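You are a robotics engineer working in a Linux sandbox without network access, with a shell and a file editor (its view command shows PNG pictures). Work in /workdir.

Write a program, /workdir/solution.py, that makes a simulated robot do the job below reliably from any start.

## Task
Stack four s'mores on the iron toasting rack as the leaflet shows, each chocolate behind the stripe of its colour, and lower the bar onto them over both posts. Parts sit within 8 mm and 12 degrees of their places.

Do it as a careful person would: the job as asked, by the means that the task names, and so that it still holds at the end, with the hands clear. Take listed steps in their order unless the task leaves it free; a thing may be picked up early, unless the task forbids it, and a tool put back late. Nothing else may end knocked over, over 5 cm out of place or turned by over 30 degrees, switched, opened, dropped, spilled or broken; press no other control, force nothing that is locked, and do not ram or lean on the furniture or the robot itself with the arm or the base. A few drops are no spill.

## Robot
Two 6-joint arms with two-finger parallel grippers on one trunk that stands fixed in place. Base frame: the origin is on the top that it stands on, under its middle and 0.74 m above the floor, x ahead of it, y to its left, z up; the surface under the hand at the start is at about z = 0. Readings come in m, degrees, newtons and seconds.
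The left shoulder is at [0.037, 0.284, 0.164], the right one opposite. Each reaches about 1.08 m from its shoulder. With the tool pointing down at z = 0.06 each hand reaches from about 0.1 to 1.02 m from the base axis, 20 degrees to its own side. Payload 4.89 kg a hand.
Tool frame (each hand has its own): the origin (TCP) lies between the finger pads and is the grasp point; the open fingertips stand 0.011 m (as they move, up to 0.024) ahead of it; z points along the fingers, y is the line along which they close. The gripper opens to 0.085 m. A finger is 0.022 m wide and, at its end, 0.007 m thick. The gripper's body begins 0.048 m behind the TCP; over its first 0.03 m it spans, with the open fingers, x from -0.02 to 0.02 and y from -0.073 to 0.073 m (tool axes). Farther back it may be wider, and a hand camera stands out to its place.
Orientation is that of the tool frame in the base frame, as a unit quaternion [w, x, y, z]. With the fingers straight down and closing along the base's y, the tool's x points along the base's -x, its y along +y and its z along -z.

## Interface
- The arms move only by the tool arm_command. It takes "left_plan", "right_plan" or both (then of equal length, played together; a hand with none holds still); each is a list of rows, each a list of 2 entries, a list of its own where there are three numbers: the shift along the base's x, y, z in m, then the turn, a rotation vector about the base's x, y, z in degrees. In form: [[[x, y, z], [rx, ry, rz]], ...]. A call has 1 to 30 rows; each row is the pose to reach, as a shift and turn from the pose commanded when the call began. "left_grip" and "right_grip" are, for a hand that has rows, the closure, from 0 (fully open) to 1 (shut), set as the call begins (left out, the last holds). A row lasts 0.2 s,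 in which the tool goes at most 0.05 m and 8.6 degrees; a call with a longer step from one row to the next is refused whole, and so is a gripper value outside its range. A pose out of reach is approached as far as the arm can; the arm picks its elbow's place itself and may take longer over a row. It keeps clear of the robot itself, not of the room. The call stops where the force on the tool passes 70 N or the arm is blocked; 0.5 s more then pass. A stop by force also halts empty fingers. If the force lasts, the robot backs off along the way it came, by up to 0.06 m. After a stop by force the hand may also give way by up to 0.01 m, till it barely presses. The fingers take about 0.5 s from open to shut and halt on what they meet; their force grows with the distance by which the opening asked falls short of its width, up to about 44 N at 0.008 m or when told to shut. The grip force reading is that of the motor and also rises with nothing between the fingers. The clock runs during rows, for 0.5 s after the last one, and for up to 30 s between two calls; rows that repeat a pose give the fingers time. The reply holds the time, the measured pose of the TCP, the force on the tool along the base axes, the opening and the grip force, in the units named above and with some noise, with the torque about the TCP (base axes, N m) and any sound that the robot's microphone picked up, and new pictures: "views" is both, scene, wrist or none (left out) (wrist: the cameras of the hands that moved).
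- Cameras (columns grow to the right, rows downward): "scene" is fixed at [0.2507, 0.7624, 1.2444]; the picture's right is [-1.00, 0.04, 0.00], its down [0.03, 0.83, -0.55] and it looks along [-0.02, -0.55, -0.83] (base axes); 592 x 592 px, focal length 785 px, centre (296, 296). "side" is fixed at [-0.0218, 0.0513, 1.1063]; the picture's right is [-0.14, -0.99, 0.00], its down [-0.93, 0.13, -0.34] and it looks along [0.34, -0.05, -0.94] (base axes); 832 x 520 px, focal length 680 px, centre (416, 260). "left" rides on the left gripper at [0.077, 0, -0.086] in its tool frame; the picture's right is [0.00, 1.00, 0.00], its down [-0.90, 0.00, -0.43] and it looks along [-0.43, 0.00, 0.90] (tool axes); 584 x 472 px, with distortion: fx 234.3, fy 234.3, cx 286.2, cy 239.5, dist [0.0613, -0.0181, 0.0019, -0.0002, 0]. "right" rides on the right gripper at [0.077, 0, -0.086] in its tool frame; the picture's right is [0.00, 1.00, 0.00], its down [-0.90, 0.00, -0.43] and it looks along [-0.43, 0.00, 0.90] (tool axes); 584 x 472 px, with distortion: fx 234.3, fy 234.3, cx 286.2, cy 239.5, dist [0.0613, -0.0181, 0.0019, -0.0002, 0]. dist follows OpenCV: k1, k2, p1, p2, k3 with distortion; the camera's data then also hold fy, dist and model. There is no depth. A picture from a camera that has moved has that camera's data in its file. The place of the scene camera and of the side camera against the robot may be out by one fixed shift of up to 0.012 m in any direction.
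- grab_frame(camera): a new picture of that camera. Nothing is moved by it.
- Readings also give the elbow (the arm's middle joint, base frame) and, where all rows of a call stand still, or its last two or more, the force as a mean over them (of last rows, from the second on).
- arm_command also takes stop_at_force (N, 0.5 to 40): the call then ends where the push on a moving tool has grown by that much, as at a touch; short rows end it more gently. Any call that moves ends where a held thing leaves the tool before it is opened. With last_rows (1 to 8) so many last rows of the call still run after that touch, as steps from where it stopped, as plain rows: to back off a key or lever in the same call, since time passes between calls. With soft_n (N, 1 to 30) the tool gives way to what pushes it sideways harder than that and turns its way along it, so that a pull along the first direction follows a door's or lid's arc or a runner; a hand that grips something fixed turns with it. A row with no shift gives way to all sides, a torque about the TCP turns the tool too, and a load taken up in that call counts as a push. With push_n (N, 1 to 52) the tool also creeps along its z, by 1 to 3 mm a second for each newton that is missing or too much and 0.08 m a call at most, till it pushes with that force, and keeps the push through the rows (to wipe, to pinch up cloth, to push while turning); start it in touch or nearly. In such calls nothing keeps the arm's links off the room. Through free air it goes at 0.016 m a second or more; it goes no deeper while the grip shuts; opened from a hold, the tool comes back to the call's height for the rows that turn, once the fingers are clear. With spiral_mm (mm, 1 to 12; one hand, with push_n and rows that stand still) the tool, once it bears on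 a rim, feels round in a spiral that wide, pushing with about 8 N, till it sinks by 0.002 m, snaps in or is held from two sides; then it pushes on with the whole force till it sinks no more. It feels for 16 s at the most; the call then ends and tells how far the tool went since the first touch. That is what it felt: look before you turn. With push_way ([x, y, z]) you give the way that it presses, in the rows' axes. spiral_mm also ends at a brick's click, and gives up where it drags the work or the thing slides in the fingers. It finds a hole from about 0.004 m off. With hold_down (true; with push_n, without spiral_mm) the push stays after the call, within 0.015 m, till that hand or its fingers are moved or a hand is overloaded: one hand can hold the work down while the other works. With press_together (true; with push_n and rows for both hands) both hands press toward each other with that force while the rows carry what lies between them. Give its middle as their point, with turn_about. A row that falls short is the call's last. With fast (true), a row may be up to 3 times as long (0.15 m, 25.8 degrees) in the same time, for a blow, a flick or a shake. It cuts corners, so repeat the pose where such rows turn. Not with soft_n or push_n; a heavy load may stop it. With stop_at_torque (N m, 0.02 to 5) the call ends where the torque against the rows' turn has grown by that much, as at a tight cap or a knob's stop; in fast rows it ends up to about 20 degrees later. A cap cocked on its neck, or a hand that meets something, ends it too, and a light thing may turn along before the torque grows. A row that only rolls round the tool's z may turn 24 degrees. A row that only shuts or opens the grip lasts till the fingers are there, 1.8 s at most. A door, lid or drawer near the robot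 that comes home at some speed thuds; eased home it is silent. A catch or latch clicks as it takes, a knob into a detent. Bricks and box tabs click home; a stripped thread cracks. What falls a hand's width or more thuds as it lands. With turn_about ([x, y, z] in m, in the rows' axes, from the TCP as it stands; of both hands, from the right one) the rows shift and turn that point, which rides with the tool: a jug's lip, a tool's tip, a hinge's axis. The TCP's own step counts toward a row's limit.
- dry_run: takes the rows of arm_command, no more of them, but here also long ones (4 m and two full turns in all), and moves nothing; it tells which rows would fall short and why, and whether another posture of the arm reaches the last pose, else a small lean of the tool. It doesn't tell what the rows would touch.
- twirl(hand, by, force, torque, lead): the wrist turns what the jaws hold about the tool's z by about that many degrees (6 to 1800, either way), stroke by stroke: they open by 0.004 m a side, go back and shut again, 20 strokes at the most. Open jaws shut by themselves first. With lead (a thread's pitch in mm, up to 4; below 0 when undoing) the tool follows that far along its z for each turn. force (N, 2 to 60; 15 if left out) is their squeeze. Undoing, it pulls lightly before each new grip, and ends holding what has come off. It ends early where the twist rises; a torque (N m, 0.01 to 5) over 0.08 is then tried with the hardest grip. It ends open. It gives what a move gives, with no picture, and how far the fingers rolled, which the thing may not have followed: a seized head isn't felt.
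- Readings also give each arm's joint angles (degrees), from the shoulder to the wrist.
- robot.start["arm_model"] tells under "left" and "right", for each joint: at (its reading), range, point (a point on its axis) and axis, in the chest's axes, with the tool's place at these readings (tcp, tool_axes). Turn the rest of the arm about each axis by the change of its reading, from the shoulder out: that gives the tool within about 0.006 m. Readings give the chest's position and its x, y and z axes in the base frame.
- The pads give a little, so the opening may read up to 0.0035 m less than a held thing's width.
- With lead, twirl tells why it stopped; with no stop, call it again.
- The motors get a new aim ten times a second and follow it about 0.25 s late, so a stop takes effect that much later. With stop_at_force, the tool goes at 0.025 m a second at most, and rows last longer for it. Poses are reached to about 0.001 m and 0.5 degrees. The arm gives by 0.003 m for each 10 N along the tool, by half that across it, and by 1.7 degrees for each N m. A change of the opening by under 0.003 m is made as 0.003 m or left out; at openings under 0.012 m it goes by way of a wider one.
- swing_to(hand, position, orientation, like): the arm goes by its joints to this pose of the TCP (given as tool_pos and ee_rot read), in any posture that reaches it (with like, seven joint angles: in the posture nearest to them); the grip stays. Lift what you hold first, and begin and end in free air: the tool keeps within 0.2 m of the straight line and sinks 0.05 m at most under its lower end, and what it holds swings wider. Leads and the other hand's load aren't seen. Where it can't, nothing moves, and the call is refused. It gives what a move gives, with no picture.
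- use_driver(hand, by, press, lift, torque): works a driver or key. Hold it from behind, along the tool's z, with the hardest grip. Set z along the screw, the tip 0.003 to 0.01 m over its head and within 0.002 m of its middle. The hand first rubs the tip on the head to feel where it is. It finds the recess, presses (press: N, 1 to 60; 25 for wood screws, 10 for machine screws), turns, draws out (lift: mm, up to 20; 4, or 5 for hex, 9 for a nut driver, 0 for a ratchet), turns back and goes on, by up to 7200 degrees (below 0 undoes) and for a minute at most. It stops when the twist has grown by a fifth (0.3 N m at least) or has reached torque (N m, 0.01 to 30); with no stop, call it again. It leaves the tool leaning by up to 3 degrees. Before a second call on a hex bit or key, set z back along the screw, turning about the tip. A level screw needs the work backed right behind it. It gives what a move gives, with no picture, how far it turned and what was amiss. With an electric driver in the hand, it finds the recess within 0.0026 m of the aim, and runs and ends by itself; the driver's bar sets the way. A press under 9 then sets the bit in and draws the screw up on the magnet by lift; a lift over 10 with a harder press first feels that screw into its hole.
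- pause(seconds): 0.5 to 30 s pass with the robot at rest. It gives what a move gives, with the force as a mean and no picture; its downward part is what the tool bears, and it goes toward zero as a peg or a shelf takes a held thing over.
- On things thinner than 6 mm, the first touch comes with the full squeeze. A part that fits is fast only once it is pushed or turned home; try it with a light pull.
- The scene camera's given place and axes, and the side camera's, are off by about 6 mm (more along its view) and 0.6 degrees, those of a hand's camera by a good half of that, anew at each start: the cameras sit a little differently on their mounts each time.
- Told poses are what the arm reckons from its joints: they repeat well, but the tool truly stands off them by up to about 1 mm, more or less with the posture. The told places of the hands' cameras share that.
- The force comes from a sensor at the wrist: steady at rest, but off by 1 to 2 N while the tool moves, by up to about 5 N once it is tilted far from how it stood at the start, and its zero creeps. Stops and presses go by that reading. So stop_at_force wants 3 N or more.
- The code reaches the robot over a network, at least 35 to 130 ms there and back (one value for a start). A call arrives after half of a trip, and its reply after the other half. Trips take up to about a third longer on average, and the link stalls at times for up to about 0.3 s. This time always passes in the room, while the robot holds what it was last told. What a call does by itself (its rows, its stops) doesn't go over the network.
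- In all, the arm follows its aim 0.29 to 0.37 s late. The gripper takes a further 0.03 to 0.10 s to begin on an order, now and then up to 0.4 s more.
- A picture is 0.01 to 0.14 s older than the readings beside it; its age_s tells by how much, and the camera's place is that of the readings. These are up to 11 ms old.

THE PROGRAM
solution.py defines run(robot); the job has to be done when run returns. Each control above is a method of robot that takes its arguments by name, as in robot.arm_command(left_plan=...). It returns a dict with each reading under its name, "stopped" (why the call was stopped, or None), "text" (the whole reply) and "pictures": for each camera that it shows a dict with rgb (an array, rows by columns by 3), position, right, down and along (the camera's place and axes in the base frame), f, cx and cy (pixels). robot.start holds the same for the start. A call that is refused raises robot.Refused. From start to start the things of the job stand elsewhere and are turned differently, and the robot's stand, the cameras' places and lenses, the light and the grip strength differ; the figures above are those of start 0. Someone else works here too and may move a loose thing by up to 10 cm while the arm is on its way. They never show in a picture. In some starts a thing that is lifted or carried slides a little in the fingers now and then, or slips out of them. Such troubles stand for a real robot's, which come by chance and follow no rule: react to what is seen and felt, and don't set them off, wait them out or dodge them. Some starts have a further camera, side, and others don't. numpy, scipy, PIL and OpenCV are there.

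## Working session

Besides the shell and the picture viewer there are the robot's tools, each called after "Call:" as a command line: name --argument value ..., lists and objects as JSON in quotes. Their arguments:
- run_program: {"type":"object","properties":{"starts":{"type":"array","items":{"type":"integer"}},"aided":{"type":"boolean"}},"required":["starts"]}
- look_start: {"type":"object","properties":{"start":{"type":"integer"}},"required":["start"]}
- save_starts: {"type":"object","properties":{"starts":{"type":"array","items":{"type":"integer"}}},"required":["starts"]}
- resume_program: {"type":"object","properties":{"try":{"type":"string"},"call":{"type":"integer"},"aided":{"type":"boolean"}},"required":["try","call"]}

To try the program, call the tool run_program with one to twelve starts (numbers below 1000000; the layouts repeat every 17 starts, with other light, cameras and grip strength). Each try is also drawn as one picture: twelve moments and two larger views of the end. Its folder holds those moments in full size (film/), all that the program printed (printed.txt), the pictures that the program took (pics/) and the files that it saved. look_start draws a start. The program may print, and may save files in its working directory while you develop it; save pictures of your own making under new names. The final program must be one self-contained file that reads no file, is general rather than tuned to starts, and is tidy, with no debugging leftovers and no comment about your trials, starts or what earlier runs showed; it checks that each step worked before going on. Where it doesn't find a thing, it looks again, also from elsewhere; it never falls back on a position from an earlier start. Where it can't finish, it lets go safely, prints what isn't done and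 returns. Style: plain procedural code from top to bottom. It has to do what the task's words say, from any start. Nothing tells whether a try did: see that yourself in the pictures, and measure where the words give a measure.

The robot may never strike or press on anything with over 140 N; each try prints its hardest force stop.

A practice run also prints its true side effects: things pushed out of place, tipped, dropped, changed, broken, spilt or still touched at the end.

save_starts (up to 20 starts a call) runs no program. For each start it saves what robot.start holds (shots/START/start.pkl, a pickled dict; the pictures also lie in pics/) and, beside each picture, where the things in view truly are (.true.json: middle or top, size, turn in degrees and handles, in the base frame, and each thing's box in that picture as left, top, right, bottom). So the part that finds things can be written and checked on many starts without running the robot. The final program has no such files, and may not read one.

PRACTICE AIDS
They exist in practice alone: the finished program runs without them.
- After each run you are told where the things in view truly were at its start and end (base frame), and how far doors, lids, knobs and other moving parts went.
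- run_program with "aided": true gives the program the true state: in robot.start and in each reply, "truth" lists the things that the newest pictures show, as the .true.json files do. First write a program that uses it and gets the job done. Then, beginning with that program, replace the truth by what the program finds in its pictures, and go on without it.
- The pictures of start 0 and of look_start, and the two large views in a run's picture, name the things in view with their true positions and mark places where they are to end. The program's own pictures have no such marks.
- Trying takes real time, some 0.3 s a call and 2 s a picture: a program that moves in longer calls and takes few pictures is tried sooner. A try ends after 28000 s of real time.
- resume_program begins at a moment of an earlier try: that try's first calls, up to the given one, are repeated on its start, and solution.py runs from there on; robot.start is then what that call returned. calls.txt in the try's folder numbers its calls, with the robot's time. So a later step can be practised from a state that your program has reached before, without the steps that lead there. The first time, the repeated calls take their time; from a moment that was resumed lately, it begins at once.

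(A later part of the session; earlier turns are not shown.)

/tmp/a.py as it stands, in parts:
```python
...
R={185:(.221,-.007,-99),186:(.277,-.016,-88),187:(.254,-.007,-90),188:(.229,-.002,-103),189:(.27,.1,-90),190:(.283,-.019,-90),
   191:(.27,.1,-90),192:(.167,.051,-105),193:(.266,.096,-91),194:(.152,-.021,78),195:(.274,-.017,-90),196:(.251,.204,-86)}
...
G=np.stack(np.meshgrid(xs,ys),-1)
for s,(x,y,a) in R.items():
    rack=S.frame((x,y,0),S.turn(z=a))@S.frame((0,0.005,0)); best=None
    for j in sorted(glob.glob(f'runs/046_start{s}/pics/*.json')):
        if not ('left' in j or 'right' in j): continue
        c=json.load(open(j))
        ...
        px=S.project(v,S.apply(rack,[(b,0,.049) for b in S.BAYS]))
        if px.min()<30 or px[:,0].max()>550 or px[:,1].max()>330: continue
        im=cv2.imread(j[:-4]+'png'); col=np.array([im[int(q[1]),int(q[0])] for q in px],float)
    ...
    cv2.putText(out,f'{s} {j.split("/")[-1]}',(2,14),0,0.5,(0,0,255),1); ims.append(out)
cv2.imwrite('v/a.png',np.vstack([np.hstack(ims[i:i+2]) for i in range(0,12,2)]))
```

View /workdir/v/a.png

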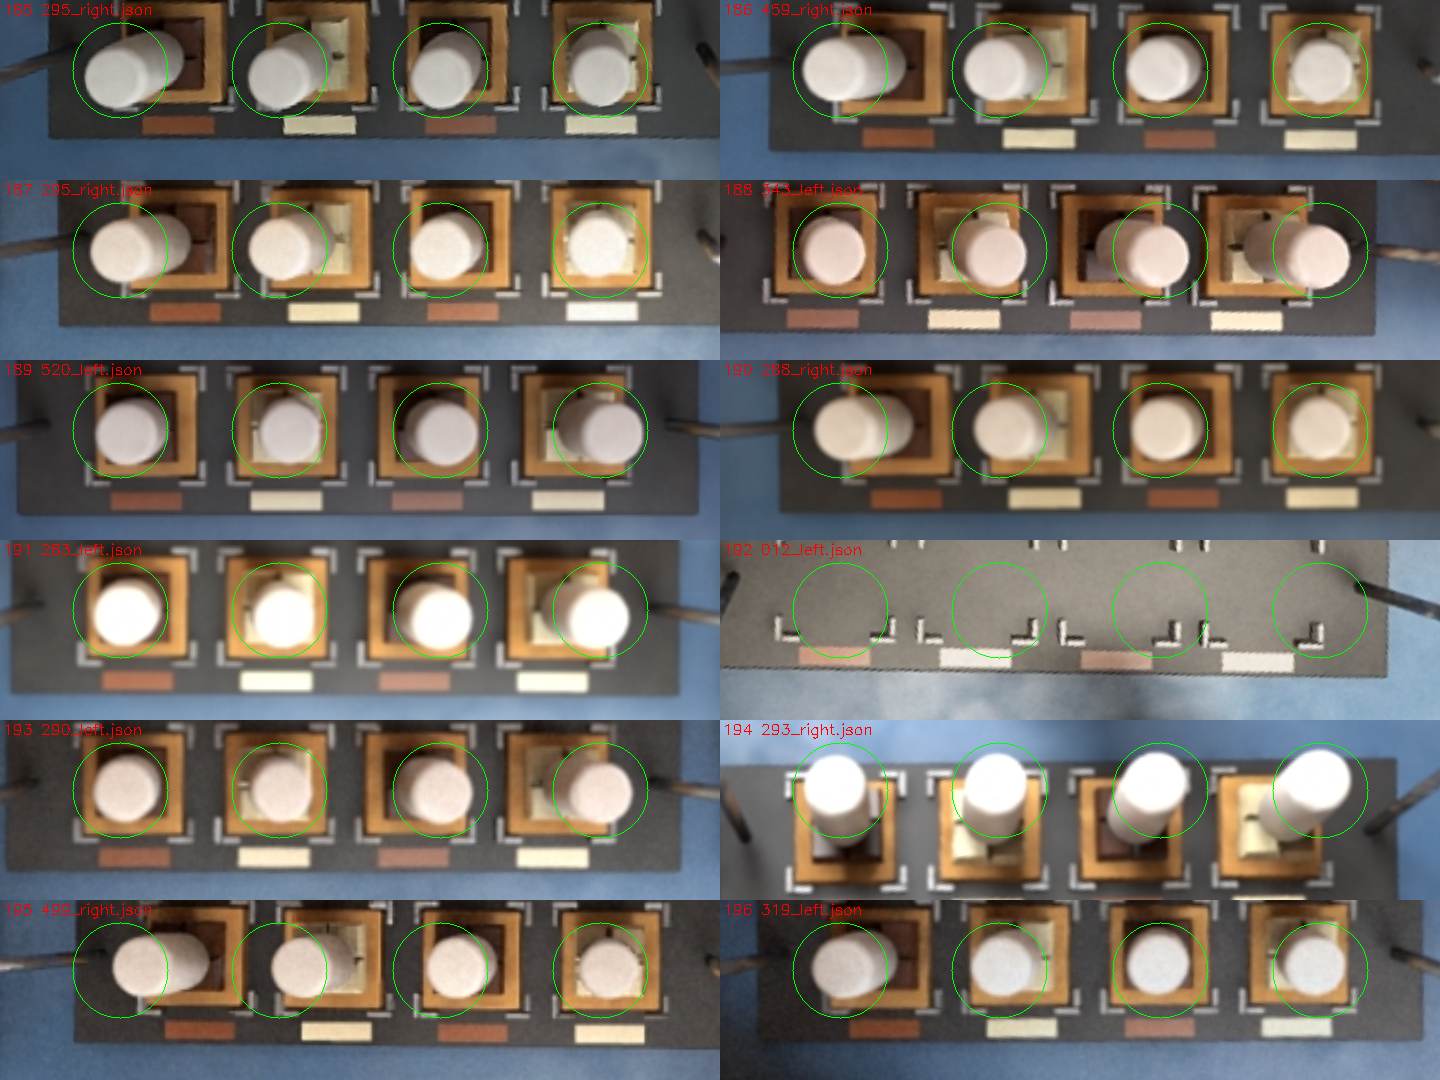

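```bash
cd /workdir && python3 - <<'E'
s=open('/tmp/a.py').read()
s=s.replace("for s,(x,y,a) in R.items():","for s,hand in ((192,'left'),(192,'right'),(195,'left'),(195,'right')):\n    x,y,a=R[s]")
s=s.replace("if not ('left' in j or 'right' in j): continue","if hand not in j or int(j.split('/')[-1][:3])<200: continue")
s=s.replace("range(0,12,2)","range(0,4,2)").replace("px[:,1].max()>330","px[:,1].max()>440").replace(">110",">80").replace(">0.72",">0.65")
exec(s)
E
```

```text
192 none
```

View /workdir/v/a.png

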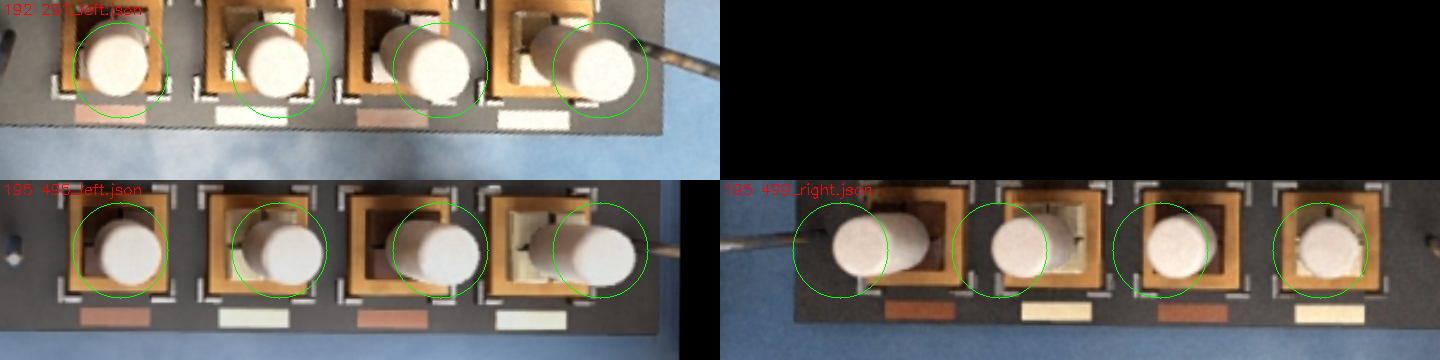

